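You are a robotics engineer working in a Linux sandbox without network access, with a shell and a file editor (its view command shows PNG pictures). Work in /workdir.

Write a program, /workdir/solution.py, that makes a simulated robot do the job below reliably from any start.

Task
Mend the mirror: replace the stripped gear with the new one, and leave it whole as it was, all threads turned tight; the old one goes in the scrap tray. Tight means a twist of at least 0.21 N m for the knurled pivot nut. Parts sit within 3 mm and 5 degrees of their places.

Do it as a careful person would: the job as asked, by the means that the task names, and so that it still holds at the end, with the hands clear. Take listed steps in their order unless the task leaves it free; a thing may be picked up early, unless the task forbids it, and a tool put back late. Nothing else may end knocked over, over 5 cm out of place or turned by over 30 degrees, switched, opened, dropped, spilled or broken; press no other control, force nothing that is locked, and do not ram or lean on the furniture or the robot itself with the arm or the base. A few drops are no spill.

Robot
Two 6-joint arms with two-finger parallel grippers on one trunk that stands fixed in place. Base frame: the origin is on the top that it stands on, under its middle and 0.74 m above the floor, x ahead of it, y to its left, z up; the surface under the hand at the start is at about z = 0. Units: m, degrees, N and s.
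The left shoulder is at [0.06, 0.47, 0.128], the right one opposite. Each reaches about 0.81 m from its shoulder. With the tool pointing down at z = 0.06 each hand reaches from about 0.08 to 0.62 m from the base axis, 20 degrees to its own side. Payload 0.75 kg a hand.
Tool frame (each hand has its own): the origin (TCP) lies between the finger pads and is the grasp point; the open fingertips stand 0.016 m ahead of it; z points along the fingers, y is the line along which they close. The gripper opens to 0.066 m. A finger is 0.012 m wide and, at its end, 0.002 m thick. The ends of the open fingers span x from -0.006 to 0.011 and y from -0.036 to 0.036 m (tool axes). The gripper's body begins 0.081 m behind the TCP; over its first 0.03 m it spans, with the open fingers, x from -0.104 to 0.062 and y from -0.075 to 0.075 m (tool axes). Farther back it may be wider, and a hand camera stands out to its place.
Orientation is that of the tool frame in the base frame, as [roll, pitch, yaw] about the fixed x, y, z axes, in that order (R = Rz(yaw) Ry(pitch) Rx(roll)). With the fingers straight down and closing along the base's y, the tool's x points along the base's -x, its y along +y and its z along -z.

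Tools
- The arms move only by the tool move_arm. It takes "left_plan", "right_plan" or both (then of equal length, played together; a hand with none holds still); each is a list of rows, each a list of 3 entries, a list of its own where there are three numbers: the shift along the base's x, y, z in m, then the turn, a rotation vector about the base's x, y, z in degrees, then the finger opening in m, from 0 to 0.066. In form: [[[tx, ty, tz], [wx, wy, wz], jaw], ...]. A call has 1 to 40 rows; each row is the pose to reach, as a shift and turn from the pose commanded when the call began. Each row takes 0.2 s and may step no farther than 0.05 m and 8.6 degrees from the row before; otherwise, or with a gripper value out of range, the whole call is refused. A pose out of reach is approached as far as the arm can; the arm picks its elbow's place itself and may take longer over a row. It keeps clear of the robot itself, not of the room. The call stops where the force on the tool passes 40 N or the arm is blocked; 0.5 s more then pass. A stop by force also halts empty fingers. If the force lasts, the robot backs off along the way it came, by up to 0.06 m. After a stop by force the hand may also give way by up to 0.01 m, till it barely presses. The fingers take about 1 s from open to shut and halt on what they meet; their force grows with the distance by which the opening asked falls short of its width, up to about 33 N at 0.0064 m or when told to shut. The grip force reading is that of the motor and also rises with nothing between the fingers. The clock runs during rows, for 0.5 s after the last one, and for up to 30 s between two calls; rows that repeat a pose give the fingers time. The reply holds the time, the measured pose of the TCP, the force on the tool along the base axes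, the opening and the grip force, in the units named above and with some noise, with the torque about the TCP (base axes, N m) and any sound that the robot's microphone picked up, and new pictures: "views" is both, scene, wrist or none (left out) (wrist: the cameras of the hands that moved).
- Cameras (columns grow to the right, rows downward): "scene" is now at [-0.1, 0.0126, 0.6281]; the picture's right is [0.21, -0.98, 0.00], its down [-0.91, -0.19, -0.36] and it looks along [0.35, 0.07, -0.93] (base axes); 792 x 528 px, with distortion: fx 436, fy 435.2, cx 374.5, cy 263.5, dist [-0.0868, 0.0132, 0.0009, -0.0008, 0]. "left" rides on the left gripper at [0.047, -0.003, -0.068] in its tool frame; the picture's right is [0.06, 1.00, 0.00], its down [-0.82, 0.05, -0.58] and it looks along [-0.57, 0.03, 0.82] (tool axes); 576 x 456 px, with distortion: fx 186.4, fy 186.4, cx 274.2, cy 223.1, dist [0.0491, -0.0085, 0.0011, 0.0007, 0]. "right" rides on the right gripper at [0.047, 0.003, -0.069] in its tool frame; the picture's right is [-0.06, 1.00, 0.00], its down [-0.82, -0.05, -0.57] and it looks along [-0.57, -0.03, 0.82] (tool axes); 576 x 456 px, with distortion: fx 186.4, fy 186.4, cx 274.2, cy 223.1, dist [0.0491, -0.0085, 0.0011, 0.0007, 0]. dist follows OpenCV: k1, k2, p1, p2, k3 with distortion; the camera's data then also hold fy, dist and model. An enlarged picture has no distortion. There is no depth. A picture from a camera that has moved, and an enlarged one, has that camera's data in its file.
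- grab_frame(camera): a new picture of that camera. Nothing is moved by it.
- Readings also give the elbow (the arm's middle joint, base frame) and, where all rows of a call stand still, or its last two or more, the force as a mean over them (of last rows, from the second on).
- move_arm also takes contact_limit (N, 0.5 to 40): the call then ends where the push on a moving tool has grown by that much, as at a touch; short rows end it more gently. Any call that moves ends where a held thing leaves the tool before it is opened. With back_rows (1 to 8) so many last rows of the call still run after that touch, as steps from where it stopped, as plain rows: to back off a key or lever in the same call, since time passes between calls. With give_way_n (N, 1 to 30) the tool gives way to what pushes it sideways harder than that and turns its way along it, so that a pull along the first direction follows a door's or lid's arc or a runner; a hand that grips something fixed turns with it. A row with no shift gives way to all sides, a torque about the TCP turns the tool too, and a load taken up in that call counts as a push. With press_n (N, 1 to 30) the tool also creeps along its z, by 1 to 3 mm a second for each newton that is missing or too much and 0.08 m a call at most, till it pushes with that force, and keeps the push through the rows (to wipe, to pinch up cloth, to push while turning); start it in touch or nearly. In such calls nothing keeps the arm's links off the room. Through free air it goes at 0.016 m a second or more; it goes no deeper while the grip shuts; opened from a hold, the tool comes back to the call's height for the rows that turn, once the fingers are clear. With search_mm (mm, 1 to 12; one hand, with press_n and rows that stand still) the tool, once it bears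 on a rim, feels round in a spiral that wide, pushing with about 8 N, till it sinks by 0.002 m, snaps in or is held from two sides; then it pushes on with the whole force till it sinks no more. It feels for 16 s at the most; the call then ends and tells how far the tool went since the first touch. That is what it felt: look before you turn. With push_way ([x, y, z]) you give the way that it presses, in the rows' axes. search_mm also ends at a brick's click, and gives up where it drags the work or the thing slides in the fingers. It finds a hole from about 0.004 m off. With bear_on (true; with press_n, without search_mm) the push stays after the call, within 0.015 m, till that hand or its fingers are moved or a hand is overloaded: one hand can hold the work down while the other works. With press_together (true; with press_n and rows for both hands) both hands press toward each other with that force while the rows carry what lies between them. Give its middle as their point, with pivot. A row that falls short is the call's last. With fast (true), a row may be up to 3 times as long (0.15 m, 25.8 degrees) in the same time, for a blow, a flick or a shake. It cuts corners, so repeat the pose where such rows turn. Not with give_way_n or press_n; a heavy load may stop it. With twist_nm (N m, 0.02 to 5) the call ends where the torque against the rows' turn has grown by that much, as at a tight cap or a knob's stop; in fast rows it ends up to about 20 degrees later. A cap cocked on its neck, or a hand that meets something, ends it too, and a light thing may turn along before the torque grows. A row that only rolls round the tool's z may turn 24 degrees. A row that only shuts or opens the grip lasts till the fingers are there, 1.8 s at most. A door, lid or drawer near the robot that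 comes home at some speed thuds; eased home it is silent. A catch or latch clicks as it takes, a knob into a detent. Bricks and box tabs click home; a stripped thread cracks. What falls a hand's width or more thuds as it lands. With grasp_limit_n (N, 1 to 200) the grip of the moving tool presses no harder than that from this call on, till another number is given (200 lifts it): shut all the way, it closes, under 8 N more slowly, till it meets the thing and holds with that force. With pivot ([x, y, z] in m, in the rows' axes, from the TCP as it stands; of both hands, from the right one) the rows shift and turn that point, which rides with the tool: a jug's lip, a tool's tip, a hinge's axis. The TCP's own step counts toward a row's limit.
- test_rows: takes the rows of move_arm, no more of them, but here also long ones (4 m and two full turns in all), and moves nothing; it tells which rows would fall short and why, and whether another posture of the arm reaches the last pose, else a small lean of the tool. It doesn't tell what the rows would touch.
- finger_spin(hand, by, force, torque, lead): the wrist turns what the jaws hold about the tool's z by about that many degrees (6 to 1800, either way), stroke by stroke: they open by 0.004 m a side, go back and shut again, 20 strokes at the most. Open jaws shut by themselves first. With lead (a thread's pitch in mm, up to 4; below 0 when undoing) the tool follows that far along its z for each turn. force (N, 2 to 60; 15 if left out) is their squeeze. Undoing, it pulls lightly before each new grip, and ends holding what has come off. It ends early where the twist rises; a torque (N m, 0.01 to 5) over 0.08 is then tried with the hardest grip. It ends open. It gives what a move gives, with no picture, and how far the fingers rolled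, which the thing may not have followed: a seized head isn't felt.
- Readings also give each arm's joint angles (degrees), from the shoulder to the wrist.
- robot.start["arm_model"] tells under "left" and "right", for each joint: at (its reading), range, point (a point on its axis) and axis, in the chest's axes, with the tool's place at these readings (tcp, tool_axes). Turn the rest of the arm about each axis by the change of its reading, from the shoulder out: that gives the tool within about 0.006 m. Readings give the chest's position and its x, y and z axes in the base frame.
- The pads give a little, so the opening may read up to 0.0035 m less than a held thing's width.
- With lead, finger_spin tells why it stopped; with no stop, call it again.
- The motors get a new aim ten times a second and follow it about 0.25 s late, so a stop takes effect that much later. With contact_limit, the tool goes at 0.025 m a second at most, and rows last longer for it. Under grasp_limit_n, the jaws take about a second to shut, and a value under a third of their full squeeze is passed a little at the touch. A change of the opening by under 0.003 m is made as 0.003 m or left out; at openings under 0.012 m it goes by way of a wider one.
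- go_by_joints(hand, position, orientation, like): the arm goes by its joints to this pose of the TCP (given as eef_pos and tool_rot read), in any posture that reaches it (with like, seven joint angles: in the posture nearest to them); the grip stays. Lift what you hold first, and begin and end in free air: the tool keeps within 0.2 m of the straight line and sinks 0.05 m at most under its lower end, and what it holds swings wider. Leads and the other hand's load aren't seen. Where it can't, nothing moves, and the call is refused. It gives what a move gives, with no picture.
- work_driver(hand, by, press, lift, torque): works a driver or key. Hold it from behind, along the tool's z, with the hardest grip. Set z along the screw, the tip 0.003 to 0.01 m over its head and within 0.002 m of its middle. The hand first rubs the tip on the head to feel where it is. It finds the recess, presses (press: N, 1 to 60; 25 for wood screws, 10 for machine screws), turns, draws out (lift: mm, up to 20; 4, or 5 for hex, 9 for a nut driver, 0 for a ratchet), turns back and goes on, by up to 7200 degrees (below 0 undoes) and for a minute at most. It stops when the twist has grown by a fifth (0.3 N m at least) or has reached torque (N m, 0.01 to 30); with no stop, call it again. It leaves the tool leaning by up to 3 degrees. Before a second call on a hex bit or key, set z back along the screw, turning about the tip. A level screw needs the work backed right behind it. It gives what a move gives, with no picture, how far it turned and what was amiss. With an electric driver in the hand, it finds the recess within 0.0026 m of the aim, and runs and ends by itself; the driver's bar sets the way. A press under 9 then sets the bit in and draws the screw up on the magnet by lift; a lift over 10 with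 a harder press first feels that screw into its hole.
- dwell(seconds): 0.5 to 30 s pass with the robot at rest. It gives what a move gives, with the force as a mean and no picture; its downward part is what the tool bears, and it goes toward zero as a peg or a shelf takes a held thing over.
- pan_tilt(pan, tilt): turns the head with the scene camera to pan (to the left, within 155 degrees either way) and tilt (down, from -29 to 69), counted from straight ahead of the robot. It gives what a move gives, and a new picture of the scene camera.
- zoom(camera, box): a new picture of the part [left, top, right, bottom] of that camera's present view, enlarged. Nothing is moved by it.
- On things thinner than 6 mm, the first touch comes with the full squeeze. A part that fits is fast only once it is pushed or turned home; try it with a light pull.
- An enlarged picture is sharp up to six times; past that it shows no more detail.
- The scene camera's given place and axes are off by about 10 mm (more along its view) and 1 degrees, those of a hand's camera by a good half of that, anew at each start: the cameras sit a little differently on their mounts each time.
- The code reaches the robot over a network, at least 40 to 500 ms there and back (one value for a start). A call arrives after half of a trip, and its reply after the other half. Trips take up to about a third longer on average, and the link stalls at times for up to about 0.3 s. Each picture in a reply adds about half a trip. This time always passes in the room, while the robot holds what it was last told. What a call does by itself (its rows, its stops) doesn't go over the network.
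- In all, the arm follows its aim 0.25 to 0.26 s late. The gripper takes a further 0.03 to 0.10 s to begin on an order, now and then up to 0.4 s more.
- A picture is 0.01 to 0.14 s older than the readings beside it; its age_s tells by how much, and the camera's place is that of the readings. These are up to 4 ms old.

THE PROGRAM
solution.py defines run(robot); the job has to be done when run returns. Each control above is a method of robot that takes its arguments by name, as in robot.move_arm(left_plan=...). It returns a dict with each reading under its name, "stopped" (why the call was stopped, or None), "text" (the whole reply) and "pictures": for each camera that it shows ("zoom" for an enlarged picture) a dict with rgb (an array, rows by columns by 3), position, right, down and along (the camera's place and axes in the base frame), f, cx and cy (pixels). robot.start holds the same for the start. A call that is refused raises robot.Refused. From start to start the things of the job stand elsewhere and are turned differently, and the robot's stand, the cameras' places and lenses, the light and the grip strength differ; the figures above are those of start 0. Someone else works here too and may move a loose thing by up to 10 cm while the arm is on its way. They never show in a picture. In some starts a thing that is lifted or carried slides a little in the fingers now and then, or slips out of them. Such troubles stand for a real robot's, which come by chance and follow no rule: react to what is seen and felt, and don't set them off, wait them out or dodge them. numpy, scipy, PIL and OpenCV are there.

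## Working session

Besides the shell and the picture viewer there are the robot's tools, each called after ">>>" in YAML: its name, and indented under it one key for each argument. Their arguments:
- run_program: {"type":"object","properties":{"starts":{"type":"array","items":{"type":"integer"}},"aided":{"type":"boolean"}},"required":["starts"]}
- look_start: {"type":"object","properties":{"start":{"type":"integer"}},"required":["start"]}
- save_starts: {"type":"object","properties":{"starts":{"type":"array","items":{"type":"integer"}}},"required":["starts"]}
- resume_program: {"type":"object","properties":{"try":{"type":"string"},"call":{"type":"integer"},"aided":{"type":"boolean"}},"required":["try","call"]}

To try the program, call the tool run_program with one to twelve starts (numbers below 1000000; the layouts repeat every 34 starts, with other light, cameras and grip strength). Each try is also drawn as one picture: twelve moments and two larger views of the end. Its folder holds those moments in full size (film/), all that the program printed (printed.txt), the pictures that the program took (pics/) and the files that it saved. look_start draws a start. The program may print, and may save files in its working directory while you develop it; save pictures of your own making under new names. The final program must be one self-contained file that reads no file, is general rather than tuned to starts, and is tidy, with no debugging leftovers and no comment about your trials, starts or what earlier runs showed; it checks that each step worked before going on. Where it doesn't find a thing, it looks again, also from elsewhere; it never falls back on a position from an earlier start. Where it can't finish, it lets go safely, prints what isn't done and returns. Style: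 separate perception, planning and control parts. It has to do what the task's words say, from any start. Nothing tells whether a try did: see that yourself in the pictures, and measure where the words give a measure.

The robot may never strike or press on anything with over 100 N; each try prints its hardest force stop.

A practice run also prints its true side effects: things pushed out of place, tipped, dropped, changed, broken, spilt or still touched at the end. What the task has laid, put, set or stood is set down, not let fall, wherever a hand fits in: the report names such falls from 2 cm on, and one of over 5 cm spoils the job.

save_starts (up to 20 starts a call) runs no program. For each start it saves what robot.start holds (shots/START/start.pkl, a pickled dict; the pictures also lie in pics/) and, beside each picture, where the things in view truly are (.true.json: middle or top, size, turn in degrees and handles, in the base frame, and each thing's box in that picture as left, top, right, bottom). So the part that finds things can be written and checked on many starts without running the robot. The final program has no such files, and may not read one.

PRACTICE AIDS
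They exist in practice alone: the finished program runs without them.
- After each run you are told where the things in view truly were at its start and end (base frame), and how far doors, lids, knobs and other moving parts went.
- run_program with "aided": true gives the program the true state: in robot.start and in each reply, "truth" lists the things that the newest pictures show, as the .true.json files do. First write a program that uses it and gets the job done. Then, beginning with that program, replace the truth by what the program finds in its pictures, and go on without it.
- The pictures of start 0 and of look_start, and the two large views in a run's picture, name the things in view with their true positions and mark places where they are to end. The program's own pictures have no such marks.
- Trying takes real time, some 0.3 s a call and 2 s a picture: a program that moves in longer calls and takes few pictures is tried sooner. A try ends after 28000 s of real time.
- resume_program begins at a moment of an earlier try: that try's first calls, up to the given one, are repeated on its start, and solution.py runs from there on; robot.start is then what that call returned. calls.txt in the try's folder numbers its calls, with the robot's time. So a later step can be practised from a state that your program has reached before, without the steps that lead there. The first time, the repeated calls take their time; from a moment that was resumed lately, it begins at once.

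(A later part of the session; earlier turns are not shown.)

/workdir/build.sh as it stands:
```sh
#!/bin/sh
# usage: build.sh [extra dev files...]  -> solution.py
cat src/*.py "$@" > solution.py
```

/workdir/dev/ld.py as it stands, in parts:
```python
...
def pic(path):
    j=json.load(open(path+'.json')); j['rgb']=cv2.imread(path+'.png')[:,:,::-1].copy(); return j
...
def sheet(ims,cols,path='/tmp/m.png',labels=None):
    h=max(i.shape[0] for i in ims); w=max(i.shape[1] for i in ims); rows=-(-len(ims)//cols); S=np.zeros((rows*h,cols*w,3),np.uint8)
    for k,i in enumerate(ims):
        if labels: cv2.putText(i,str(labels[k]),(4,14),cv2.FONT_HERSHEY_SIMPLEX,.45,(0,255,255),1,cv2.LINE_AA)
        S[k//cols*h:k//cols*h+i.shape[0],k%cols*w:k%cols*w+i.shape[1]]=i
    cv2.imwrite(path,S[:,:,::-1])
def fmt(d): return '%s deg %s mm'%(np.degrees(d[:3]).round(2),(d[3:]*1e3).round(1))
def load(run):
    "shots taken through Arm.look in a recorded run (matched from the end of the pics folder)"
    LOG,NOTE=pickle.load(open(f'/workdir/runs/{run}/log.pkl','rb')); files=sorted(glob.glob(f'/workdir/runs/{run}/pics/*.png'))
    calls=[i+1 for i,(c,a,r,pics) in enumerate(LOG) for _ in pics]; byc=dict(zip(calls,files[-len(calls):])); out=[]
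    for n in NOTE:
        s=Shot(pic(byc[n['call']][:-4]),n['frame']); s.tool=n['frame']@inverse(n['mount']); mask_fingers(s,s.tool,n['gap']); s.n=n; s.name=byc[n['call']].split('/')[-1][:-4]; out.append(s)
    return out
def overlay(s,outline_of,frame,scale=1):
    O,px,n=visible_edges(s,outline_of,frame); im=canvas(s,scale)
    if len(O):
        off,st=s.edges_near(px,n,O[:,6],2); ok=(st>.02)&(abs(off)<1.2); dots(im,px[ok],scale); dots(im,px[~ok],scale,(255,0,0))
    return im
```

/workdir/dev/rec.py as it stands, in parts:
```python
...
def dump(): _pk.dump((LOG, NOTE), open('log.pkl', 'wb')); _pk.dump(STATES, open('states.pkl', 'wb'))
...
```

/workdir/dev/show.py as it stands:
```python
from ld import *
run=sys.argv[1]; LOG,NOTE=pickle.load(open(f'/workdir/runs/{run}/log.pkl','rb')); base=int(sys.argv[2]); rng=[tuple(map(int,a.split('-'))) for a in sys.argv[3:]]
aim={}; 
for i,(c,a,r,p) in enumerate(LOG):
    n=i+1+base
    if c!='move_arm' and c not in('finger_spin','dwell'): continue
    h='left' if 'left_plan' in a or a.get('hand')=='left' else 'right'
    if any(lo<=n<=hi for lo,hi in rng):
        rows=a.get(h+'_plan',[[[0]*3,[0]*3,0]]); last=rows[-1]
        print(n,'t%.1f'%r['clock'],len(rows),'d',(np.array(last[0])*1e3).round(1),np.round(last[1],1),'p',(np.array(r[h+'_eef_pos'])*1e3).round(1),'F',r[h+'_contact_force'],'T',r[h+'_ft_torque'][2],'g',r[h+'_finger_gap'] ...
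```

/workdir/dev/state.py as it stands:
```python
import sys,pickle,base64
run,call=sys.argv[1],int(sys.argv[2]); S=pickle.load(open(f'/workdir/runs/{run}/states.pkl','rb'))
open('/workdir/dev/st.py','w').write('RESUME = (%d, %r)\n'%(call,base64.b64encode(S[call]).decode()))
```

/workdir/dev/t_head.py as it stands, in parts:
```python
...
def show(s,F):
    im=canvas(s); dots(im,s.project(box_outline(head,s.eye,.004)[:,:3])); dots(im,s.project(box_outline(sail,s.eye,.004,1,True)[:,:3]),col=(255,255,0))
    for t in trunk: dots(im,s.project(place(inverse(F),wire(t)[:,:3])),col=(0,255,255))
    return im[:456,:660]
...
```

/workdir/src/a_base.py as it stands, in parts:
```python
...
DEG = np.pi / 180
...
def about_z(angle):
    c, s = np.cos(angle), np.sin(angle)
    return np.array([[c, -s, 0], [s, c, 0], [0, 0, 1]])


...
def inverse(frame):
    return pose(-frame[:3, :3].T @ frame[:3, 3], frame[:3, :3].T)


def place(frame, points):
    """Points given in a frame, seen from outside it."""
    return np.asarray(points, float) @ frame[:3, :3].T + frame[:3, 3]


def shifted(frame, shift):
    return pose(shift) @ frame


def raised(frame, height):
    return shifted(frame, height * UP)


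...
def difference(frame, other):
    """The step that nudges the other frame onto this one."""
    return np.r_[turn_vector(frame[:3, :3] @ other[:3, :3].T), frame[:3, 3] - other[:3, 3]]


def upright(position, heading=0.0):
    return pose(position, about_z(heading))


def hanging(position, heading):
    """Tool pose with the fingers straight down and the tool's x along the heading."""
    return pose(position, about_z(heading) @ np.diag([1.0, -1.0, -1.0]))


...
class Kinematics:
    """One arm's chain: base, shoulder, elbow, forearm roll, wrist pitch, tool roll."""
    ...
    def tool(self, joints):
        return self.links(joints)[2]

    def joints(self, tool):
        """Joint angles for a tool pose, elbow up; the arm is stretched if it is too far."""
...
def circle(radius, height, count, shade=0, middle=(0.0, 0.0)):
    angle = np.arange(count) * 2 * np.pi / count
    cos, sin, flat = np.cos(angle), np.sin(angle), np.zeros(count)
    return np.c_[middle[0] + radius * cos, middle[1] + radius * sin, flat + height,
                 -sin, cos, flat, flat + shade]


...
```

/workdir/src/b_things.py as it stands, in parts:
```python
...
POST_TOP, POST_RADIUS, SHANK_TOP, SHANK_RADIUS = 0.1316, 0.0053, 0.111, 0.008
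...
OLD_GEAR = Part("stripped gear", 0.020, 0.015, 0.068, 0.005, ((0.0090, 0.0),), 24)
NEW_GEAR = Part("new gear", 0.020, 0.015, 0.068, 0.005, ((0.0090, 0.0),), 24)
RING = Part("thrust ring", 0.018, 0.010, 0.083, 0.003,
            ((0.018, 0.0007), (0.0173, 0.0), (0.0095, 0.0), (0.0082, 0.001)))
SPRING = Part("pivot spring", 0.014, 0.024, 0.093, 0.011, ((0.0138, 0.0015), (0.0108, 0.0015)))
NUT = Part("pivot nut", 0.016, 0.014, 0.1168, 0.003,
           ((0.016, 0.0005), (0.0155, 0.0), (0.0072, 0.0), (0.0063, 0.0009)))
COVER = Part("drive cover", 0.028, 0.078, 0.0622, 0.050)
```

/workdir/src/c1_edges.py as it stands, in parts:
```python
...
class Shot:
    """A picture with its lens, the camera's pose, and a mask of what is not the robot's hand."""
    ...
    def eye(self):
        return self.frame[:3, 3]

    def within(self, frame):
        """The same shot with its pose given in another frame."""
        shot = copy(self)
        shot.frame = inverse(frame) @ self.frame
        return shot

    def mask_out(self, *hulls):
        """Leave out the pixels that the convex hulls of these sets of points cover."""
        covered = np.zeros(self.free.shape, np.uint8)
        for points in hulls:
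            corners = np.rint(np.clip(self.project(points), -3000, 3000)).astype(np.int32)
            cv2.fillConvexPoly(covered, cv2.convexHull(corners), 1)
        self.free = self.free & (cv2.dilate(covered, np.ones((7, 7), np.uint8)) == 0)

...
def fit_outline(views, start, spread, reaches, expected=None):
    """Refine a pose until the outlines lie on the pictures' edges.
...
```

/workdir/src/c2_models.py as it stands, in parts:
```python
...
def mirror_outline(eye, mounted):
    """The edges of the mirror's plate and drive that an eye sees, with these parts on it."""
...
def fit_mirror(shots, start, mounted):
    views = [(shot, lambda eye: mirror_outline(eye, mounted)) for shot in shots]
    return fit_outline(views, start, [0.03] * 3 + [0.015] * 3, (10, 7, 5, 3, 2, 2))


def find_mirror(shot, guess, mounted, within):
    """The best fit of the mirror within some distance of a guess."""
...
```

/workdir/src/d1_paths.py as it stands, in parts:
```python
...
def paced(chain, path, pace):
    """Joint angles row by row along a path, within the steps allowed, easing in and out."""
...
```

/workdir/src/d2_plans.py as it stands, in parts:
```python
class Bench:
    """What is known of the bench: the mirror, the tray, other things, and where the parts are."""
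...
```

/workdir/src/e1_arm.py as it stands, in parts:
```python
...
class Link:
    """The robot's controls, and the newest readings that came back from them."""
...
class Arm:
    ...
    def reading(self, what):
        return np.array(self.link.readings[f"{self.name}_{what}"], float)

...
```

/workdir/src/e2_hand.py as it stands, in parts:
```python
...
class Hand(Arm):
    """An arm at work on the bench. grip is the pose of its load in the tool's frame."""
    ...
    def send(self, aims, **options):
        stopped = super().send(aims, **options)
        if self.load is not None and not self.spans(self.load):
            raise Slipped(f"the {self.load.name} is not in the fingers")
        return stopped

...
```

```bash
cd /workdir/dev && python3 - <<'E'
from ld import *
D=pickle.load(open('/tmp/tau.pkl','rb'))
np.set_printoptions(precision=2,suppress=True,linewidth=200,floatmode='fixed',sign=' ')
for n,e,t,q,dq,g in D:
    if 155<=n<=242: print(n,e/DEG,t,(dq/DEG).round(1),g)
s=pickle.load(open('/workdir/shots/0/start.pkl','rb')); print(s.keys()); print(s['text'][:1500])
for i in range(20):
    s=pickle.load(open(f'/workdir/shots/{i}/start.pkl','rb')); print(i,s['left_tool_rot'],s['right_tool_rot'],s['left_eef_pos'],s['right_eef_pos'])
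E
```

```text
155 [ 0.00  0.00  0.00  0.00  0.00  0.00] [ 0.13  0.68 -0.02 -0.10 -0.27 -0.01] [ 0.00 -0.10  0.10 -0.10 -0.10 -0.00] 0.0266
156 [ 0.51  0.93 -0.09 -0.15 -0.93  0.89] [ 0.31  2.46  0.10  0.06 -2.41  0.01] [ 0.50  0.10 -0.00 -0.60  0.00 -0.00] 0.0267
157 [ 1.01  0.56  0.49  1.04  0.04  0.77] [ 1.66  2.36  3.68  1.37  0.29  0.03] [-0.50  0.40 -0.60 -1.20 -1.00  0.10] 0.0446
158 [ 0.08 -0.02 -0.14  0.08  0.08  0.14] [ 0.24  0.09  0.97  0.16  0.46 -0.02] [ 1.00 -5.70 -3.70  0.00  9.40 -0.60] 0.0458
159 [-0.47 -1.07  0.56  0.35 -0.52 -0.54] [ 0.12 -0.71 -2.39 -0.06 -1.00 -0.05] [-21.00  22.90 -50.80   5.60  29.00  65.70] 0.0538
162 [-0.59 -0.93  0.34  0.50 -0.38 -0.75] [-0.13 -0.11  0.51 -0.06  0.38  0.00] [ -0.50   2.50   9.30   0.30 -12.20  -0.40] 0.0538
163 [-0.68 -0.70  0.35  0.73 -0.65 -0.84] [ 0.00 -0.18 -0.35 -0.01 -0.09 -0.03] [-0.50  0.10  1.50 -0.00 -2.00 -0.30] 0.0538
164 [-0.38 -0.66  0.32  0.50 -0.44 -0.60] [-0.36  0.29  0.16 -0.09 -0.29  0.02] [-0.70 -0.00  0.00  0.50 -0.40 -0.40] 0.0538
165 [-0.44 -0.68  0.33  0.50 -0.43 -0.56] [ 0.00  0.69  0.00 -0.01 -0.39 -0.02] [ 0.10  0.00 -0.00 -0.00 -0.00 -0.00] 0.035
167 [-0.39 -1.53  0.29  0.47 -0.31 -0.57] [-0.17 -0.44  1.91 -0.12  1.33 -0.05] [-0.00 -2.40 -7.70  0.10 10.80 -0.10] 0.035
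169 [-1.63 -0.67  0.15  0.58  0.07 -2.13] [-0.08  0.02 -0.51 -0.07 -0.67 -0.01] [-41.90 -22.80  50.70   0.00 -29.30 -10.30] 0.035
170 [-1.17 -0.61  0.23  0.55 -0.24 -1.65] [-0.04 -0.11  0.23 -0.07  0.42 -0.01] [-1.10  1.80  0.60  0.10 -1.60 -1.10] 0.035
171 [-1.27 -0.07  0.36  0.60 -0.54 -1.97] [-0.07  0.64  0.89 -0.06 -0.15 -0.01] [-0.10  2.00  1.10 -0.00 -2.70 -0.10] 0.035
172 [-1.14  0.45  0.49  0.61 -1.10 -1.76] [-0.42  2.16  1.18 -0.30 -1.17  0.02] [-0.10  0.10  0.10 -0.00 -0.30 -0.20] 0.0352
173 [-0.98 -0.74  0.28  0.58 -0.19 -1.39] [-0.13  0.04  1.93 -0.15  1.55 -0.04] [-0.10  0.10 -0.10 -0.00 -0.00 -0.10] 0.035
174 [-0.92 -0.72  0.26  0.58 -0.19 -1.34] [-0.20 -0.19  0.96 -0.28  1.12 -0.07] [-0.10 -0.00  0.00 -0.00  0.00 -0.10] 0.0541
175 [-1.16 -0.17 -0.15  0.49 -0.23 -1.55] [ 0.04 -0.38 -1.33  0.00 -0.44 -0.01] [ 0.00 -5.00 -2.00  0.10  6.90  0.10] 0.0541
176 [-0.28 -0.71 -0.02  0.53 -0.21 -0.52] [ 0.10 -1.00 -2.98  0.09 -1.29  0.00] [ 42.60  22.70 -52.90  -0.20  30.50  11.10] 0.0581
179 [-0.22 -0.78  0.36  0.43 -0.49 -0.26] [ 0.15  0.48  0.46  0.09  0.02  0.00] [  0.50   3.50   9.60   0.00 -13.20   0.40] 0.0581
180 [-0.16 -0.88  0.30  0.37 -0.21 -0.49] [ 0.13  0.36  0.22  0.10 -0.17 -0.01] [ 0.20  1.10  2.00 -0.00 -3.40  0.70] 0.0581
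181 [-0.57 -0.96  0.16  0.71 -0.08 -0.78] [-0.08  0.13  0.01  0.01 -0.06  0.02] [ 0.50 -0.00  0.20 -0.40  0.00  0.30] 0.0581
182 [-0.37 -1.06  0.14  0.52 -0.34 -0.57] [-0.00 -0.64  0.22 -0.04  0.32  0.01] [-0.40  0.00 -0.10  0.40  0.40 -0.20] 0.0581
183 [-0.41 -1.00  0.10  0.44 -0.24 -0.57] [ 0.21 -0.32  0.39  0.08  0.27 -0.03] [ 0.00 -0.10  0.00  0.10 -0.10  0.00] 0.0394
185 [-0.31 -1.46  0.04  0.44 -0.01 -0.37] [-0.21 -0.78  0.56 -0.10  1.00  0.03] [-0.10 -3.80 -9.20  0.10 13.40 -0.10] 0.0394
187 [-0.19 -0.53  0.33  0.47 -0.76 -0.32] [-0.29  0.09 -1.11 -0.00 -0.87  0.05] [ 16.60  19.00  -4.70   0.10 -15.50  -6.40] 0.0394
188 [-0.21 -0.54  0.19  0.68 -0.48 -0.64] [-0.31 -0.06 -1.45 -0.26 -1.12 -0.03] [ 0.20  1.30  0.90 -0.20 -2.00  0.50] 0.0394
189 [-0.08 -0.10  0.70  0.54 -0.61 -0.67] [ 0.25  2.56  1.54  0.20 -0.24 -0.02] [-0.00  1.10  0.40  0.30 -1.50 -0.20] 0.0394
190 [-0.09  0.24  0.69  0.36 -0.74 -0.62] [-0.06  5.57  3.42  0.01  0.04 -0.04] [ 0.00 -0.10  0.20 -0.00 -0.30  0.00] 0.0394
191 [-0.22 -0.62  0.21  0.64 -0.49 -0.47] [-0.24 -0.30 -1.04  0.02 -0.58  0.04] [ 0.00  0.00  0.00 -0.00 -0.00 -0.10] 0.0394
192 [-0.21 -0.63  0.25  0.53 -0.51 -0.50] [ 0.09 -0.30 -1.10  0.13 -0.64  0.02] [-0.00  0.00 -0.00  0.10  0.00  0.00] 0.0584
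193 [-0.24 -1.53  0.38  0.65 -0.46 -0.54] [-0.12 -0.18  2.40 -0.12  1.58  0.00] [ 0.00 -1.70 -2.20 -0.00  4.60  0.00] 0.0584
194 [-0.31 -0.68  0.59  0.23 -0.45 -0.29] [-0.00  0.35  1.65  0.10  0.56  0.01] [-24.40 -45.80  42.90  -0.10   1.50 -30.40] 0.0584
196 [-0.33 -0.27  0.09  0.40 -0.09 -0.60] [ 0.01 -0.27 -0.64  0.05  0.08  0.01] [  1.80   7.30   8.80  -0.50 -15.80   2.40] 0.0584
198 [-0.36 -0.09  0.18  0.46 -0.45 -0.74] [-0.08  0.16 -0.28  0.05 -0.18  0.07] [ 0.00  4.10  1.30 -0.00 -5.00  0.00] 0.0584
199 [-0.36 -0.11  0.20  0.46 -0.45 -0.74] [-0.08  0.13 -0.52  0.01 -0.34  0.03] [-0.00  0.00 -0.00 -0.00  0.00 -0.00] 0.0386
200 [-0.40 -0.30 -0.26  0.21  0.15 -0.60] [ 0.11 -0.81 -0.40  0.14  0.52  0.02] [ 0.10 -4.00 -1.80  0.20  5.80 -0.10] 0.0386
202 [-0.40 -1.04  0.40  0.45 -0.29 -0.39] [ 0.16 -0.54 -1.29  0.12 -0.60  0.01] [  5.30  23.90 -53.60  -0.80  29.90  33.60] 0.0386
206 [-0.50 -1.50  0.42  0.60 -0.48 -0.34] [ 0.03 -0.60  1.68  0.04  1.23 -0.00] [ 0.60 -5.10  8.00  0.00 -2.30  0.70] 0.0386
207 [-0.53 -1.36  0.33  0.35 -0.31 -0.45] [-0.08 -0.13  2.78  0.10  1.75  0.04] [-0.00 -0.40  1.10  0.40 -1.50  0.20] 0.0386
208 [-0.32 -1.34  0.10  0.62 -0.19 -0.51] [ 0.42 -0.19  2.32  0.26  1.44  0.02] [-0.30 -0.10  0.20 -0.40 -0.00  0.00] 0.0386
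209 [-0.58 -1.29  0.05  0.75 -0.09 -0.80] [ 0.26 -0.61  0.48  0.23  0.64  0.01] [ 0.40 -0.00  0.10  0.00 -0.00  0.30] 0.0386
210 [-0.68 -1.27 -0.09  0.87 -0.18 -0.75] [ 0.16 -1.12 -0.20  0.18  0.34  0.04] [-0.00 -0.00 -0.10  0.00  0.20 -0.10] 0.0386
211 [-0.72 -0.56  0.50  0.66 -0.15 -0.83] [ 0.01  0.91  0.84  0.13 -0.17  0.01] [-0.20  0.10  1.00  0.40 -2.00 -0.20] 0.0386
212 [-0.59 -0.43  1.12  0.44 -1.00 -0.62] [-0.51  2.55  1.39 -0.19 -0.68 -0.01] [-0.00  0.90  2.10  0.00 -2.90 -0.10] 0.0386
213 [-0.50 -0.15  0.60  0.25 -0.71 -0.41] [-0.21  3.09  2.04 -0.01 -0.39  0.02] [ 0.00  2.50  5.20  0.20 -7.70 -0.10] 0.0386
214 [-0.47 -1.34 -0.04  0.47 -0.19 -0.65] [-0.10 -1.93 -1.43  0.05  0.23  0.03] [-0.20  0.00  0.00  0.30  0.00 -0.00] 0.0386
215 [-0.48 -1.33 -0.03  0.47 -0.21 -0.67] [ 0.15 -0.25 -0.43  0.06 -0.09 -0.00] [ 0.00 -0.00 -0.00  0.00  0.00  0.00] 0.0576
216 [-0.12 -1.37  0.15  0.41 -0.27 -0.28] [ 0.03 -1.24 -1.44  0.01 -0.11  0.01] [ -0.70  -3.80 -12.50   0.40  17.60  -0.80] 0.0576
219 [-1.22 -0.30 -0.02  0.47 -0.11 -1.38] [-0.33  0.21  1.55 -0.36  0.45 -0.01] [-41.60 -31.70  45.10  -0.30 -15.00  -9.90] 0.0536
221 [-0.82 -0.33  0.31  0.59 -0.48 -1.11] [ 0.04  0.11  1.12  0.01  0.72 -0.02] [ -1.10   9.20   8.50  -0.40 -16.90  -1.00] 0.0536
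223 [-1.19  0.09  0.10  0.51 -0.74 -1.68] [ 0.14  0.15  0.52  0.01 -0.08 -0.05] [ 0.50  3.70  2.00  0.10 -5.50  0.60] 0.0536
224 [-1.10 -0.13 -0.02  0.53 -0.34 -1.38] [-0.05 -0.10 -0.36 -0.06 -0.36 -0.01] [-0.30  0.60  0.00 -0.00 -0.60 -0.30] 0.0536
225 [-1.04 -0.13 -0.01  0.54 -0.34 -1.32] [ 0.02  0.11  0.52 -0.03  0.15 -0.04] [-0.10  0.00 -0.00 -0.00 -0.00 -0.10] 0.035
226 [-1.16  0.07 -0.21  0.60 -0.27 -1.41] [ 0.04 -0.37 -0.63  0.01 -0.01 -0.00] [ 0.10 -4.70 -2.10 -0.00  6.80  0.10] 0.035
228 [-0.28 -1.00  0.07  0.44 -0.30 -0.41] [ 0.21 -0.71 -2.93  0.12 -1.50  0.02] [ 41.80  29.70 -58.40  -0.20  30.00   9.70] 0.035
232 [-0.45 -1.26  0.14  0.56 -0.28 -0.83] [ 0.03 -0.82 -0.23  0.04  0.52  0.02] [ 1.50 -5.50  7.70 -0.30 -2.30  1.80] 0.035
233 [-0.46 -1.36  0.38  0.70 -0.46 -0.62] [-0.38 -0.04  2.76 -0.18  1.68 -0.03] [ 0.10 -0.10  0.70 -0.10 -0.90 -0.30] 0.035
234 [-0.47 -1.34  0.27  0.45 -0.25 -0.57] [-0.03 -0.47  1.30 -0.02  1.12  0.01] [ 0.00 -0.20  0.30  0.40 -0.30 -0.10] 0.035
235 [-0.41 -1.34  0.16  0.26 -0.39 -0.35] [-0.40 -0.49 -0.46 -0.23 -0.31  0.02] [-0.10 -0.10  0.10  0.10  0.20 -0.10] 0.035
236 [-0.42 -1.36  0.25  0.43 -0.30 -0.33] [ 0.09 -0.72  0.59 -0.01  0.63  0.02] [ 0.00  0.00 -0.10 -0.40 -0.20  0.20] 0.035
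237 [-0.51 -0.48  0.41  0.65 -0.42 -0.81] [ 0.19  0.58  0.90  0.12  0.07  0.01] [ 0.20 -0.00  1.50 -0.00 -1.80  0.60] 0.035
238 [-0.69 -0.17  0.42  0.62 -0.42 -0.82] [-0.14  1.50  1.53  0.00  0.01  0.05] [-0.00  0.70  2.70  0.00 -3.80 -0.00] 0.035
239 [-0.64 -0.21  0.48  0.47 -0.31 -0.58] [-0.51  3.57  3.09 -0.18  0.02 -0.02] [-0.00  1.70  3.00  0.10 -4.80 -0.20] 0.035
240 [-0.42 -1.32  0.27  0.40 -0.33 -0.44] [-0.17 -0.66  0.11 -0.07  0.56  0.01] [-0.00 -0.00 -0.00  0.00  0.00  0.10] 0.035
241 [-0.42 -1.31  0.28  0.40 -0.35 -0.44] [ 0.49 -0.78  0.24  0.23  0.72 -0.01] [ 0.00 -0.00 -0.00  0.00  0.00 -0.00] 0.0541
242 [-0.48 -1.41  0.27  0.43 -0.20 -0.78] [-0.06 -0.51  0.61 -0.04  0.75 -0.00] [ -0.20  -3.30 -11.00   0.30  15.00  -0.10] 0.0541
dict_keys(['stopped', 'text', 'clock', 'left_eef_pos', 'left_tool_rot', 'left_contact_force', 'left_ft_torque', 'left_finger_gap', 'left_gripper_force', 'left_joint angles', 'left_elbow', 'right_eef_pos', 'right_tool_rot', 'right_contact_force', 'right_ft_torque', 'right_finger_gap', 'right_gripper_force', 'right_joint angles', 'right_elbow', 'chest position', 'chest axes', 'head pan, tilt', 'pictures', 'arm_model'])
clock: 0.0
left_eef_pos: [0.367, 0.4127, 0.2922]
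left_tool_rot: [179.9, -0.8, -180.0]
left_contact_force: [0.4, -0.3, 0.1]
left_ft_torque: [0.02, 0.0, 0.04]
left_finger_gap: 0.0659
left_gripper_force: 0.0
left_joint angles: [10.6, -7.3, 0.0, 86.1, 0.0, 102.1, 10.5]
left_elbow: [0.0801, 0.4659, 0.4329]
right_eef_pos: [0.3007, -0.4704, 0.3256]
right_tool_rot: [-179.9, -0.6, -179.9]
right_contact_force: [-0.1, -0.4, -0.2]
right_ft_torque: [0.01, -0.06, -0.01]
right_finger_gap: 0.0659
right_gripper_force: 0.1
right_joint angles: [0.0, -19.1, 0.0, 90.8, -0.1, 109.0, -0.2]
right_elbow: [0.0179, -0.4701, 0.4311]
chest position: [0.0002, -0.0001, 0.1278]
chest axes: [[1.0, 0.0, 0.0], [0.0, 1.0, 0.0], [0.0, 0.0, 1.0]]
head pan, tilt: [11.9, 68.8]
0 [179.9, -0.8, -180.0] [-179.9, -0.6, -179.9] [0.367, 0.4127, 0.2922] [0.3007, -0.4704, 0.3256]
1 [179.3, -0.5, 179.8] [-179.9, -0.7, -179.8] [0.2907, 0.2017, 0.2916] [0.3005, -0.4699, 0.3248]
2 [179.8, -0.8, 179.9] [-179.3, -0.5, -179.8] [0.3965, 0.4709, 0.2869] [0.2793, -0.2166, 0.2917]
3 [179.9, -0.7, 179.9] [-179.9, -0.6, 179.9] [0.3429, 0.396, 0.2927] [0.3007, -0.4699, 0.3253]
4 [179.9, -0.7, -179.9] [-179.9, -0.6, -180.0] [0.3734, 0.4668, 0.2922] [0.3008, -0.4701, 0.325]
5 [179.9, -0.8, 179.6] [-179.7, -0.6, -179.9] [0.3968, 0.4697, 0.2867] [0.314, -0.3427, 0.2925]
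6 [-179.9, -0.7, 179.9] [-179.7, -0.6, -179.9] [0.3007, 0.4704, 0.3248] [0.2693, -0.3198, 0.3525]
7 [179.5, -0.5, -180.0] [179.9, -0.7, 179.9] [0.2735, 0.3174, 0.3468] [0.3008, -0.4694, 0.3251]
8 [179.5, -0.5, 179.9] [-179.9, -0.6, -179.8] [0.2967, 0.2954, 0.3309] [0.3008, -0.4702, 0.3254]
9 [179.7, -0.5, 180.0] [-180.0, -0.6, -179.8] [0.3127, 0.3257, 0.2929] [0.3005, -0.47, 0.3251]
10 [179.3, -0.4, 179.8] [-179.3, -0.5, -179.8] [0.273, 0.0934, 0.2912] [0.3027, -0.1824, 0.32]
11 [179.9, -0.8, 179.9] [-179.6, -0.6, -179.9] [0.3968, 0.4704, 0.2862] [0.3489, -0.3132, 0.2922]
12 [179.5, -0.5, -180.0] [-179.9, -0.7, 179.9] [0.2527, 0.3343, 0.3511] [0.3004, -0.4702, 0.325]
13 [179.7, -0.6, -180.0] [-180.0, -0.7, -179.8] [0.3124, 0.3141, 0.2928] [0.3005, -0.4697, 0.325]
14 [179.3, -0.4, 179.6] [-179.4, -0.4, -179.7] [0.2683, 0.1057, 0.2914] [0.3003, -0.1856, 0.292]
15 [179.4, -0.5, 179.7] [-179.4, -0.5, -179.7] [0.2753, 0.0862, 0.2914] [0.2844, -0.21, 0.2923]
16 [179.9, -0.7, 180.0] [-179.7, -0.4, 180.0] [0.3007, 0.47, 0.3246] [0.2974, -0.3612, 0.328]
17 [179.9, -0.7, 179.7] [-179.6, -0.5, 180.0] [0.3001, 0.4697, 0.3247] [0.2782, -0.3126, 0.3217]
18 [179.7, -0.6, 179.9] [179.9, -0.6, -179.9] [0.2445, 0.3392, 0.3594] [0.3008, -0.4694, 0.3248]
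19 [179.9, -0.7, -180.0] [-179.4, -0.6, -180.0] [0.3008, 0.4698, 0.3248] [0.2892, -0.3033, 0.3487]
```

```bash
cd /workdir
cat > dev/x4.py <<'E'
def run(robot):
    link = Link(robot); b = Bench(); out = []
    for name in ('left',):
        a = Hand(link, name, b); K = a.chain
        T = hanging([.3, .47, .3], np.pi)
        r = link.call('go_by_joints', hand=name, position=T[:3, 3].tolist(), orientation=Rotation.from_matrix(T[:3, :3]).as_euler('xyz', degrees=True).tolist()); print(r['text'][:600]); a.aim = T
        def to(q, pace=.035, tag=''):
            q0 = K.joints(a.aim); rows = paced(K, np.linspace(q0, q, 12), pace)[1:]
            a.send([K.tool(x) for x in rows]); out.append((tag, q, K.joints(a.read_pose), a.reading('contact_force'), a.reading('ft_torque')))
        d = np.array([1, 1, 1, 1, 1, 1]) * 1.6 * DEG
        for az, rad, z, roll in ((0, .25, .3, 0), (0, .22, .06, 0), (0, .35, .06, 90), (10, .35, .15, -90), (20, .48, .2, 0), (20, .55, .08, 0), (0, .38, .28, 150), (-10, .45, .14, 0)):
            p = K.shoulder * [1, 1, 0] + about_z(az * DEG) @ [rad, 0, z]; q = K.joints(hanging(p, np.pi)); q[5] = roll * DEG
            for s in (1, -1):
                to(q - s * d); to(q, .01, 'sag')
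        q = K.joints(hanging([.43, .4, .15], np.pi)); to(q); T = K.tool(q)
        for ax in range(3):
            for k in list(range(1, 11)) + list(range(9, -11, -1)) + list(range(-9, 1)):
                G = shifted(T, np.eye(3)[ax] * k * .0006); a.send([G]); out.append(('step%d' % ax, K.joints(G), K.joints(a.read_pose), a.reading('contact_force'), a.reading('ft_torque')))
    _pk.dump(out, open('out.pkl', 'wb'))
E
./build.sh dev/rec.py dev/x4.py
```

```text
(no output)
```

>>> run_program:
  starts: [0,4]
  aided: true

```text
start 0: the program ran to its end; ended at 153 s after 155 calls; force stops 0; side effects: none; picture: runs/017_start0/film.png
truly, at the start (base frame, m): new gear middle [0.078, 0.246, 0.008], turned -74.0 degrees; drive cover middle [0.135, 0.085, 0.101], turned -90.0 degrees; scrap top [0.227, -0.158, 0.004], turned -59.0 degrees; paint tin middle [0.645, 0.62, 0.03], turned -84.0 degrees; parts box middle [0.635, -0.43, 0.035], turned -85.0 degrees
truly, at the end (base frame, m): new gear middle [0.078, 0.246, 0.008], turned -74.0 degrees; drive cover middle [0.135, 0.085, 0.101], turned -90.0 degrees; scrap top [0.227, -0.158, 0.004], turned -59.0 degrees; paint tin middle [0.645, 0.62, 0.03], turned -84.0 degrees; leaflet middle [0.467, -0.024, 0.133], turned -82.0 degrees; parts box middle [0.635, -0.43, 0.035], turned -85.0 degrees
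clock: 1.1
left_eef_pos: [0.3034, 0.4697, 0.2969]
left_tool_rot: [-179.9, -0.6, -179.9]
left_contact_force: [6.3, -0.8, 2.6]
left_ft_torque: [0.02, -0.28, 0.03]
left_finger_gap: 0.0659
left_gripper_force: 0.0
left_joint angles: [0.1, -20.0, 0.0, 97.2, 0.1, 103.5, 0.1]
left_elbow: [0.0131, 0.4699, 0.43]
right_eef_pos: [0.3007, -0.4704, 0.3257]
right_tool_rot: [-179.9, -0.6, -179.9]
right_contact_force: [-2.3, -0.1, -2.5]
right_ft_torque: [-0.01, -0.21, -0.02]
right_finger_gap: 0.0659
right_gripper_force: 0.1
right_joint angles: [0.0, -19.1, 0.0, 90.8, -0.1, 109.0, -0.2]
right_elbow: [0.0179, -0

start 4: the program ran to its end; ended at 170 s after 155 calls; force stops 0; side effects: none; picture: runs/017_start4/film.png
truly, at the start (base frame, m): new gear middle [0.036, 0.257, 0.008], turned -169.0 degrees; drive cover middle [0.135, 0.085, 0.101], turned -90.0 degrees; scrap top [0.042, -0.235, 0.004], turned -127.0 degrees; paint tin middle [0.645, 0.62, 0.03], turned -84.0 degrees; parts box middle [0.635, -0.43, 0.035], turned -85.0 degrees
truly, at the end (base frame, m): new gear middle [0.036, 0.257, 0.008], turned -169.0 degrees; drive cover middle [0.135, 0.085, 0.101], turned -90.0 degrees; scrap top [0.042, -0.235, 0.004], turned -127.0 degrees; paint tin middle [0.645, 0.62, 0.03], turned -84.0 degrees; leaflet middle [0.544, 0.076, 0.133], turned -85.0 degrees; parts box middle [0.635, -0.43, 0.035], turned -85.0 degrees
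clock: 1.4
left_eef_pos: [0.3036, 0.4691, 0.2968]
left_tool_rot: [179.8, -0.7, 179.9]
left_contact_force: [7.5, -0.7, 3.6]
left_ft_torque: [-0.06, -0.25, -0.01]
left_finger_gap: 0.066
left_gripper_force: 0.1
left_joint angles: [0.4, -20.0, 0.0, 97.3, -0.2, 103.5, 0.2]
left_elbow: [0.0131, 0.4699, 0.4301]
right_eef_pos: [0.3008, -0.4701, 0.325]
right_tool_rot: [-179.9, -0.6, -180.0]
right_contact_force: [-2.2, 1.0, -2.1]
right_ft_torque: [-0.02, -0.15, -0.02]
right_finger_gap: 0.066
right_gripper_force: 0.1
right_joint angles: [0.0, -19.1, 0.0, 90.9, -0.1, 108.9, 0.0]
right_elbow: [0.018, -0.47
```

```bash
cd /workdir/dev && python3 - <<'E'
from ld import *
np.set_printoptions(precision=2,suppress=True,linewidth=200,floatmode='fixed',sign=' ')
K=Kinematics(1)
for run in('017_start0','017_start4'):
    O=pickle.load(open(f'../runs/{run}/out.pkl','rb')); S=[o for o in O if o[0]=='sag']
    for a,b in zip(S[::2],S[1::2]):
        ea,eb=(a[1]-a[2])/DEG,(b[1]-b[2])/DEG; print((a[1]/DEG).round().astype(int),'sag',(ea+eb)/2,'fric',(ea-eb)/2)
    for ax in range(3):
        S=[o for o in O if o[0]=='step%d'%ax]; p=np.array([K.tool(o[2])[ax,3] for o in S]); c=np.array([K.tool(o[1])[ax,3] for o in S])
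        print('axis',ax,np.round((p-c[-1])*1e3,1))
E
```

```text
[  0 -19  96   0 103   0] sag [ 0.04 -0.72 -0.35  0.05  0.07  0.10] fric [ 0.14  0.56  0.16  0.15  0.49  0.13]
[  0 -16 141   0  55   0] sag [ 0.08 -0.23 -0.44  0.05 -0.08 -0.05] fric [ 0.45  0.78  0.18 -0.05  0.29  0.48]
[   0    7  115    0   58   90] sag [-0.07 -1.08 -0.08 -0.01 -0.09 -0.21] fric [-0.01  0.76  0.07  0.24  0.42 -0.09]
[ 10   0 105   0  75 -90] sag [-0.13 -0.81 -0.43  0.16 -0.11  0.03] fric [ 0.08  0.67  0.32  0.16  0.35  0.04]
[ 20  25  60   0  95   0] sag [-0.01 -0.87 -0.63  0.10  0.10  0.00] fric [ 0.13  0.62  0.66  0.20  0.02  0.04]
[ 20  44  51   0  86   0] sag [ 0.04 -1.19 -0.41 -0.00 -0.16  0.04] fric [ 0.15  0.99  0.37  0.20  0.19  0.03]
[   0    5   74    0  101  150] sag [-0.07 -0.91 -0.24 -0.07 -0.33 -0.10] fric [ 0.18  0.62  0.39 -0.00  0.20  0.09]
[-10  19  81   0  80   0] sag [ 0.04 -0.89 -0.60  0.04 -0.00 -0.02] fric [ 0.22  0.65  0.55  0.37  0.30  0.41]
axis 0 [-0.40 -0.50 -0.30 -0.30 -0.30 -0.20  0.00  0.50  1.50  1.60  1.70  1.80  1.90  1.90  1.90  1.30  1.20  1.30  0.70 -0.20 -0.60 -0.70 -2.10 -2.20 -3.30 -3.50 -5.10 -5.20 -5.20 -5.30 -5.70 -5.90 -5.90
 -5.90 -5.80 -5.70 -5.60 -5.00 -3.60 -3.40]
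axis 1 [-0.30 -0.30  0.40  1.20  1.60  3.10  3.20  3.60  4.90  6.20  6.20  6.20  6.20  6.20  5.00  3.50  3.40  2.50  2.50  1.40  0.50  0.50 -0.70 -0.70 -1.20 -2.00 -2.00 -2.40 -2.40 -3.10 -3.20 -3.30 -3.30
 -3.40 -3.40 -3.40 -3.30 -2.70 -1.30 -0.60]
axis 2 [-5.80 -5.80 -5.80 -5.60 -5.20 -4.90 -4.80 -4.50 -4.30 -3.60 -3.40 -3.30 -3.20 -3.20 -3.10 -3.20 -3.20 -3.30 -3.40 -3.50 -4.70 -4.90 -4.90 -5.10 -5.60 -6.30 -7.50 -7.70 -8.40 -8.50 -8.60 -8.60 -8.60
 -8.60 -8.50 -8.50 -8.40 -8.40 -8.30 -8.20]
[  0 -19  96   0 103   0] sag [ 0.02 -0.34 -0.56  0.00  0.05 -0.03] fric [ 0.07  0.42  0.47  0.20  0.16 -0.03]
[  0 -16 141   0  55   0] sag [-0.11 -0.26 -0.52  0.06  0.03 -0.14] fric [ 0.19  0.42  0.47  0.19  0.16  0.08]
[   0    7  115    0   58   90] sag [ 0.04 -0.81 -0.29 -0.07 -0.15 -0.12] fric [ 0.16  0.57  0.54  0.19  0.04  0.16]
[ 10   0 105   0  75 -90] sag [ 0.02 -0.65 -0.61 -0.01  0.12 -0.07] fric [ 0.16  0.64  0.45  0.22  0.16  0.40]
[ 20  25  60   0  95   0] sag [-0.13 -1.10 -0.29  0.10 -0.17  0.03] fric [ 0.13  0.65  0.39  0.21  0.01  0.20]
[ 20  44  51   0  86   0] sag [ 0.05 -0.97 -0.72 -0.11  0.08  0.06] fric [ 0.22  0.79  0.25  0.11  0.36  0.31]
[   0    5   74    0  101  150] sag [ 0.04 -0.86 -0.46  0.01  0.00  0.03] fric [ 0.21  0.64  0.40  0.18  0.16  0.05]
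[-10  19  81   0  80   0] sag [-0.04 -1.03 -0.47  0.04 -0.04 -0.14] fric [ 0.13  0.80  0.44  0.17  0.21  0.40]
axis 0 [ 0.10  0.00 -0.40 -0.30 -0.20 -0.10  0.10  1.60  1.70  2.20  2.40  2.50  2.60  2.60  2.50  2.50  1.50  1.30  0.30  0.20 -1.10 -1.70 -1.80 -2.40 -3.00 -3.10 -4.50 -4.60 -5.70 -5.80 -5.90 -6.00 -6.10
 -6.10 -6.00 -5.90 -5.60 -5.50 -4.30 -4.10]
axis 1 [ 0.80  0.50  0.50  1.80  1.80  2.70  3.50  3.60  4.30  4.80  4.80  4.80  4.80  4.80  4.70  3.80  3.80  2.90  2.10  2.00  1.20  1.20  0.20 -0.70 -0.80 -2.00 -2.90 -3.00 -4.00 -4.00 -4.00 -4.10 -4.10
 -4.10 -4.10 -3.50 -2.90 -2.30 -1.90 -1.40]
axis 2 [-5.40 -5.60 -5.50 -5.20 -5.10 -5.00 -4.90 -4.70 -4.20 -3.60 -3.40 -3.20 -3.10 -3.10 -3.10 -3.00 -3.10 -3.20 -3.30 -4.10 -4.20 -4.50 -4.70 -5.30 -5.50 -6.60 -7.00 -7.10 -7.50 -8.00 -8.20 -8.30 -8.40
 -8.50 -8.50 -8.60 -8.50 -8.40 -8.20 -8.00]
```

```bash
cd /workdir/dev && ls ../runs/011_start0/pics | tr '\n' ' ' | cut -c1-900; cat > ba5.py <<'E'
from ld import *
F=upright([.135,.1,0],-np.pi/2); V=[]
for f in sorted(glob.glob('../runs/011_start0/pics/*zoom*.png')):
    n=int(f.split('/')[-1][:3])
    if not 100<=n<=150: continue
    s=Shot(pic(f[:-4])); s.name=n
    G=V[-1].G if V else F
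    fit=find_mirror(s,G,[],.02 if V else .04); s.G=fit.frame; print(n,'%.2f'%fit.support,fit.seen,fmt(difference(fit.frame,F)),place(inverse(fit.frame),s.eye).round(3),s.focal[0].round())
    if fit.support>.6: V.append(s)
V=[s.within(s.G) for s in V]
pickle.dump([(s.name,s.frame) for s in V],open('/tmp/v011.pkl','wb'))
sheet([overlay(s,lambda e:mirror_outline(e,[]),np.eye(4)) for s in V[::2][:9]],3)
E
python3 ba5.py
```

```text
100_left.json 100_left.png 102_left.json 102_left.png 103_zoom.json 103_zoom.png 105_left.json 105_left.png 106_zoom.json 106_zoom.png 108_left.json 108_left.png 109_zoom.json 109_zoom.png 111_left.json 111_left.png 112_zoom.json 112_zoom.png 114_left.json 114_left.png 115_zoom.json 115_zoom.png 118_left.json 118_left.png 119_zoom.json 119_zoom.png 121_left.json 121_left.png 122_zoom.json 122_zoom.png 124_left.json 124_left.png 125_zoom.json 125_zoom.png 127_left.json 127_left.png 128_zoom.json 128_zoom.png 130_left.json 130_left.png 131_zoom.json 131_zoom.png 133_left.json 133_left.png 134_zoom.json 134_zoom.png 136_left.json 136_left.png 137_zoom.json 137_zoom.png 139_left.json 139_left.png 140_zoom.json 140_zoom.png 142_left.json 142_left.png 143_zoom.json 143_zoom.png 145_left.json 145_left.png 146_zoom.json 146_zoom.png 205_scene.json 205_scene.png 206_zoom.json 206_zoom.png 207_zoo
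103 0.87 337 [2.25 2.06 1.91] deg [-3.4 21.8 10.7] mm [-0.034 -0.005  0.246] 380.0
106 0.80 268 [2.12 2.   1.81] deg [-3.  21.  11.8] mm [ 0.003 -0.005  0.214] 380.0
109 0.84 340 [2.2  2.27 1.99] deg [-1.7 20.5 10.3] mm [-0.052 -0.005  0.212] 380.0
112 0.81 306 [2.03 2.42 1.98] deg [-3.3 18.7 12.7] mm [-0.035  0.034  0.215] 380.0
115 0.83 300 [2.27 2.07 2.  ] deg [-1.1 22.1 10.3] mm [-0.032 -0.034  0.211] 380.0
119 0.84 293 [1.49 2.08 2.05] deg [-6.3 16.4 11. ] mm [-0.021 -0.035  0.212] 380.0
122 0.81 318 [1.   1.46 2.05] deg [-6.4 10.2 10.4] mm [ 0.008 -0.045  0.214] 380.0
125 0.78 294 [1.27 0.46 2.1 ] deg [-2.1  6.  10.2] mm [ 0.036 -0.031  0.215] 380.0
128 0.89 321 [1.53 2.09 1.93] deg [-7.6 16.7 10.8] mm [-0.019 -0.033  0.236] 380.0
131 0.86 314 [2.76 1.71 2.02] deg [ 4.  20.8 11.1] mm [-0.023  0.024  0.216] 380.0
134 0.81 316 [2.93 0.98 2.05] deg [ 8.5 16.4 10.9] mm [0.004 0.037 0.215] 380.0
137 0.85 198 [2.34 0.62 1.86] deg [ 3.8 13.9 15.6] mm [0.056 0.144 0.254] 380.0
140 0.84 82 [2.72 1.92 2.07] deg [ 9.3  7.9 11.1] mm [-0.078  0.139  0.172] 380.0
143 0.51 422 [3.71 3.75 1.27] deg [-7.5 20.6  4.1] mm [-0.144  0.088  0.356] 380.0
146 0.88 355 [2.33 1.98 1.45] deg [-7.5 26.1 10.2] mm [-0.035 -0.004  0.354] 380.0
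```

View /tmp/m.png

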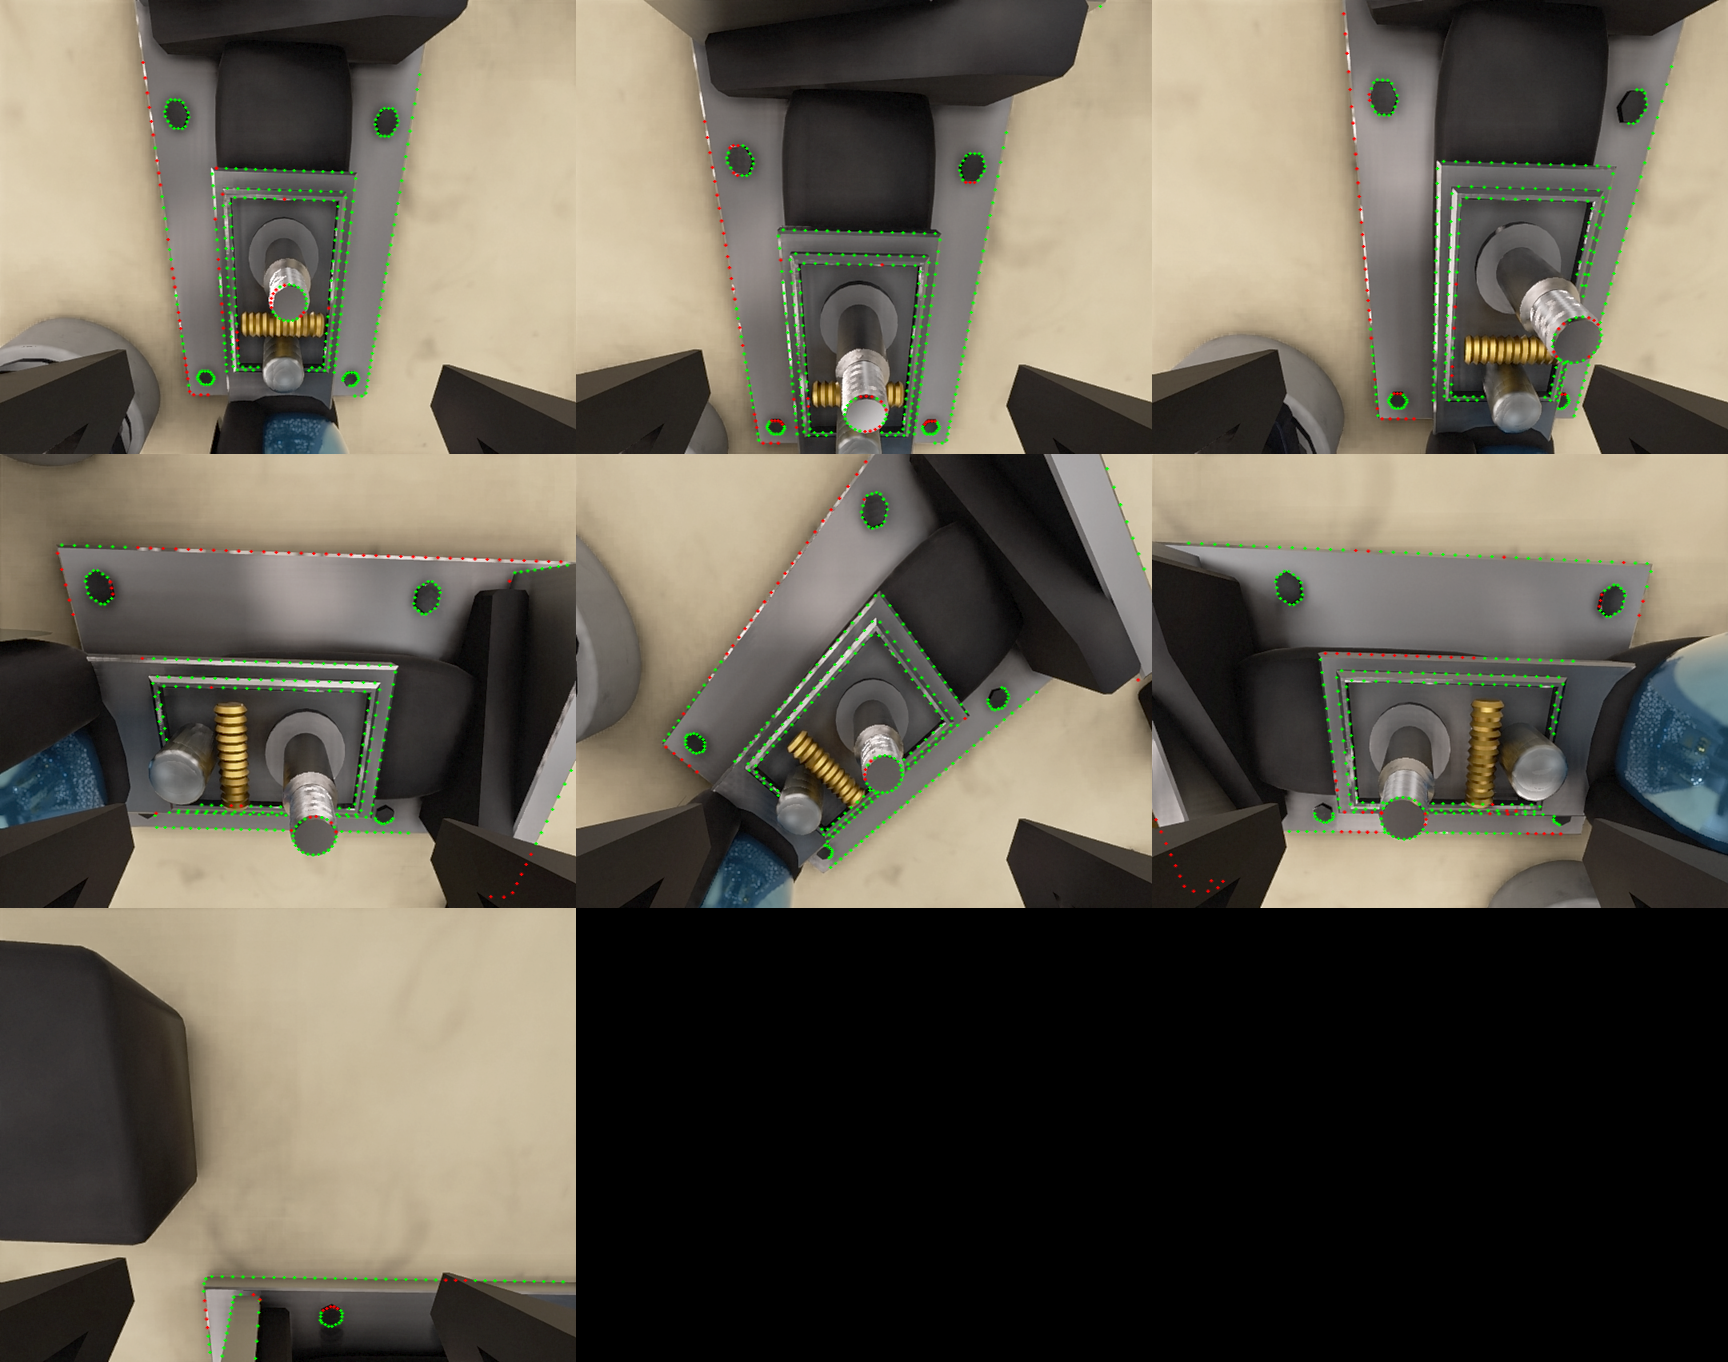

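```bash
cd /workdir/dev && cat >> ld.py <<'E'
PARTS={p.name:p for p in(OLD_GEAR,NEW_GEAR,RING,SPRING,NUT,COVER)}
def by_call(run,base=0): return {s.n['call']+base:s for s in load(run)}
E
cat > t_sight.py <<'E'
from ld import *
S=by_call('016_start0'); ims=[]
for a,b in((204,205),(230,231),(255,256),(138,139),(268,269),(27,28)):
    V=[S[a],S[b]]; n=V[0].n; m=[PARTS[x] for x in n['mounted']]
    for s in V:
        if n['load']: s.mask_out(place(s.tool@n['grip'],PARTS[n['load']].points))
    f=fit_mirror(V,n['mirror'],m); out=[]
    for W in(V[:1],V[1:]):
        g=fit_mirror(W,f.frame,m); out.append('%.2f %s'%(g.support,((place(inverse(f.frame)@g.frame,[0,0,POST_TOP])-[0,0,POST_TOP])*1e3).round(1)))
    top=raised(f.frame,POST_TOP); g=fit_outline([(V[1],lambda e:circle(POST_RADIUS,0,40))],top,[1e-4]*3+[.002,.002,1e-4],(8,5,3,2))
    print(a,'%.2f'%f.support,(top[:3,3]*1e3).round(1),out,'top only %.2f'%g.support,((g.frame-top)[:3,3]*1e3).round(1))
    ims.append(overlay(V[1],lambda e:mirror_outline(e,m),f.frame))
sheet(ims,3)
E
python3 t_sight.py
```

```text
204 0.80 [141.5 104.  133.1] ['0.90 [0.1 0.1 0. ]', '0.70 [0.  0.1 0.1]'] top only 0.38 [-0.2 -0.1  0. ]
230 0.79 [141.4 103.7 134.1] ['0.90 [-0.1  0.4 -1. ]', '0.70 [ 0.  -0.   0.1]'] top only 0.55 [ 0.6 -0.4  0. ]
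255 0.79 [141.6 104.  133.8] ['0.88 [ 0.  -0.  -0.3]', '0.74 [-0.  0. -0.]'] top only 0.45 [-0.3 -0.3  0. ]
138 0.79 [140.6 103.8 133.9] ['0.87 [ 0.2 -0.  -0.8]', '0.81 [-0.2  0.2  0.5]'] top only 0.72 [ 0.3 -1.   0. ]
268 0.80 [142.1 104.3 134. ] ['0.88 [ 0.2 -0.1 -0.8]', '0.83 [-0.2  0.2  0.5]'] top only 0.68 [ 0.3 -1.1  0. ]
27 0.78 [139.7 103.1 133.6] ['0.90 [ 0.1  0.  -0.6]', '0.81 [0.  0.  0.2]'] top only 0.82 [ 0.2 -1.  -0. ]
```

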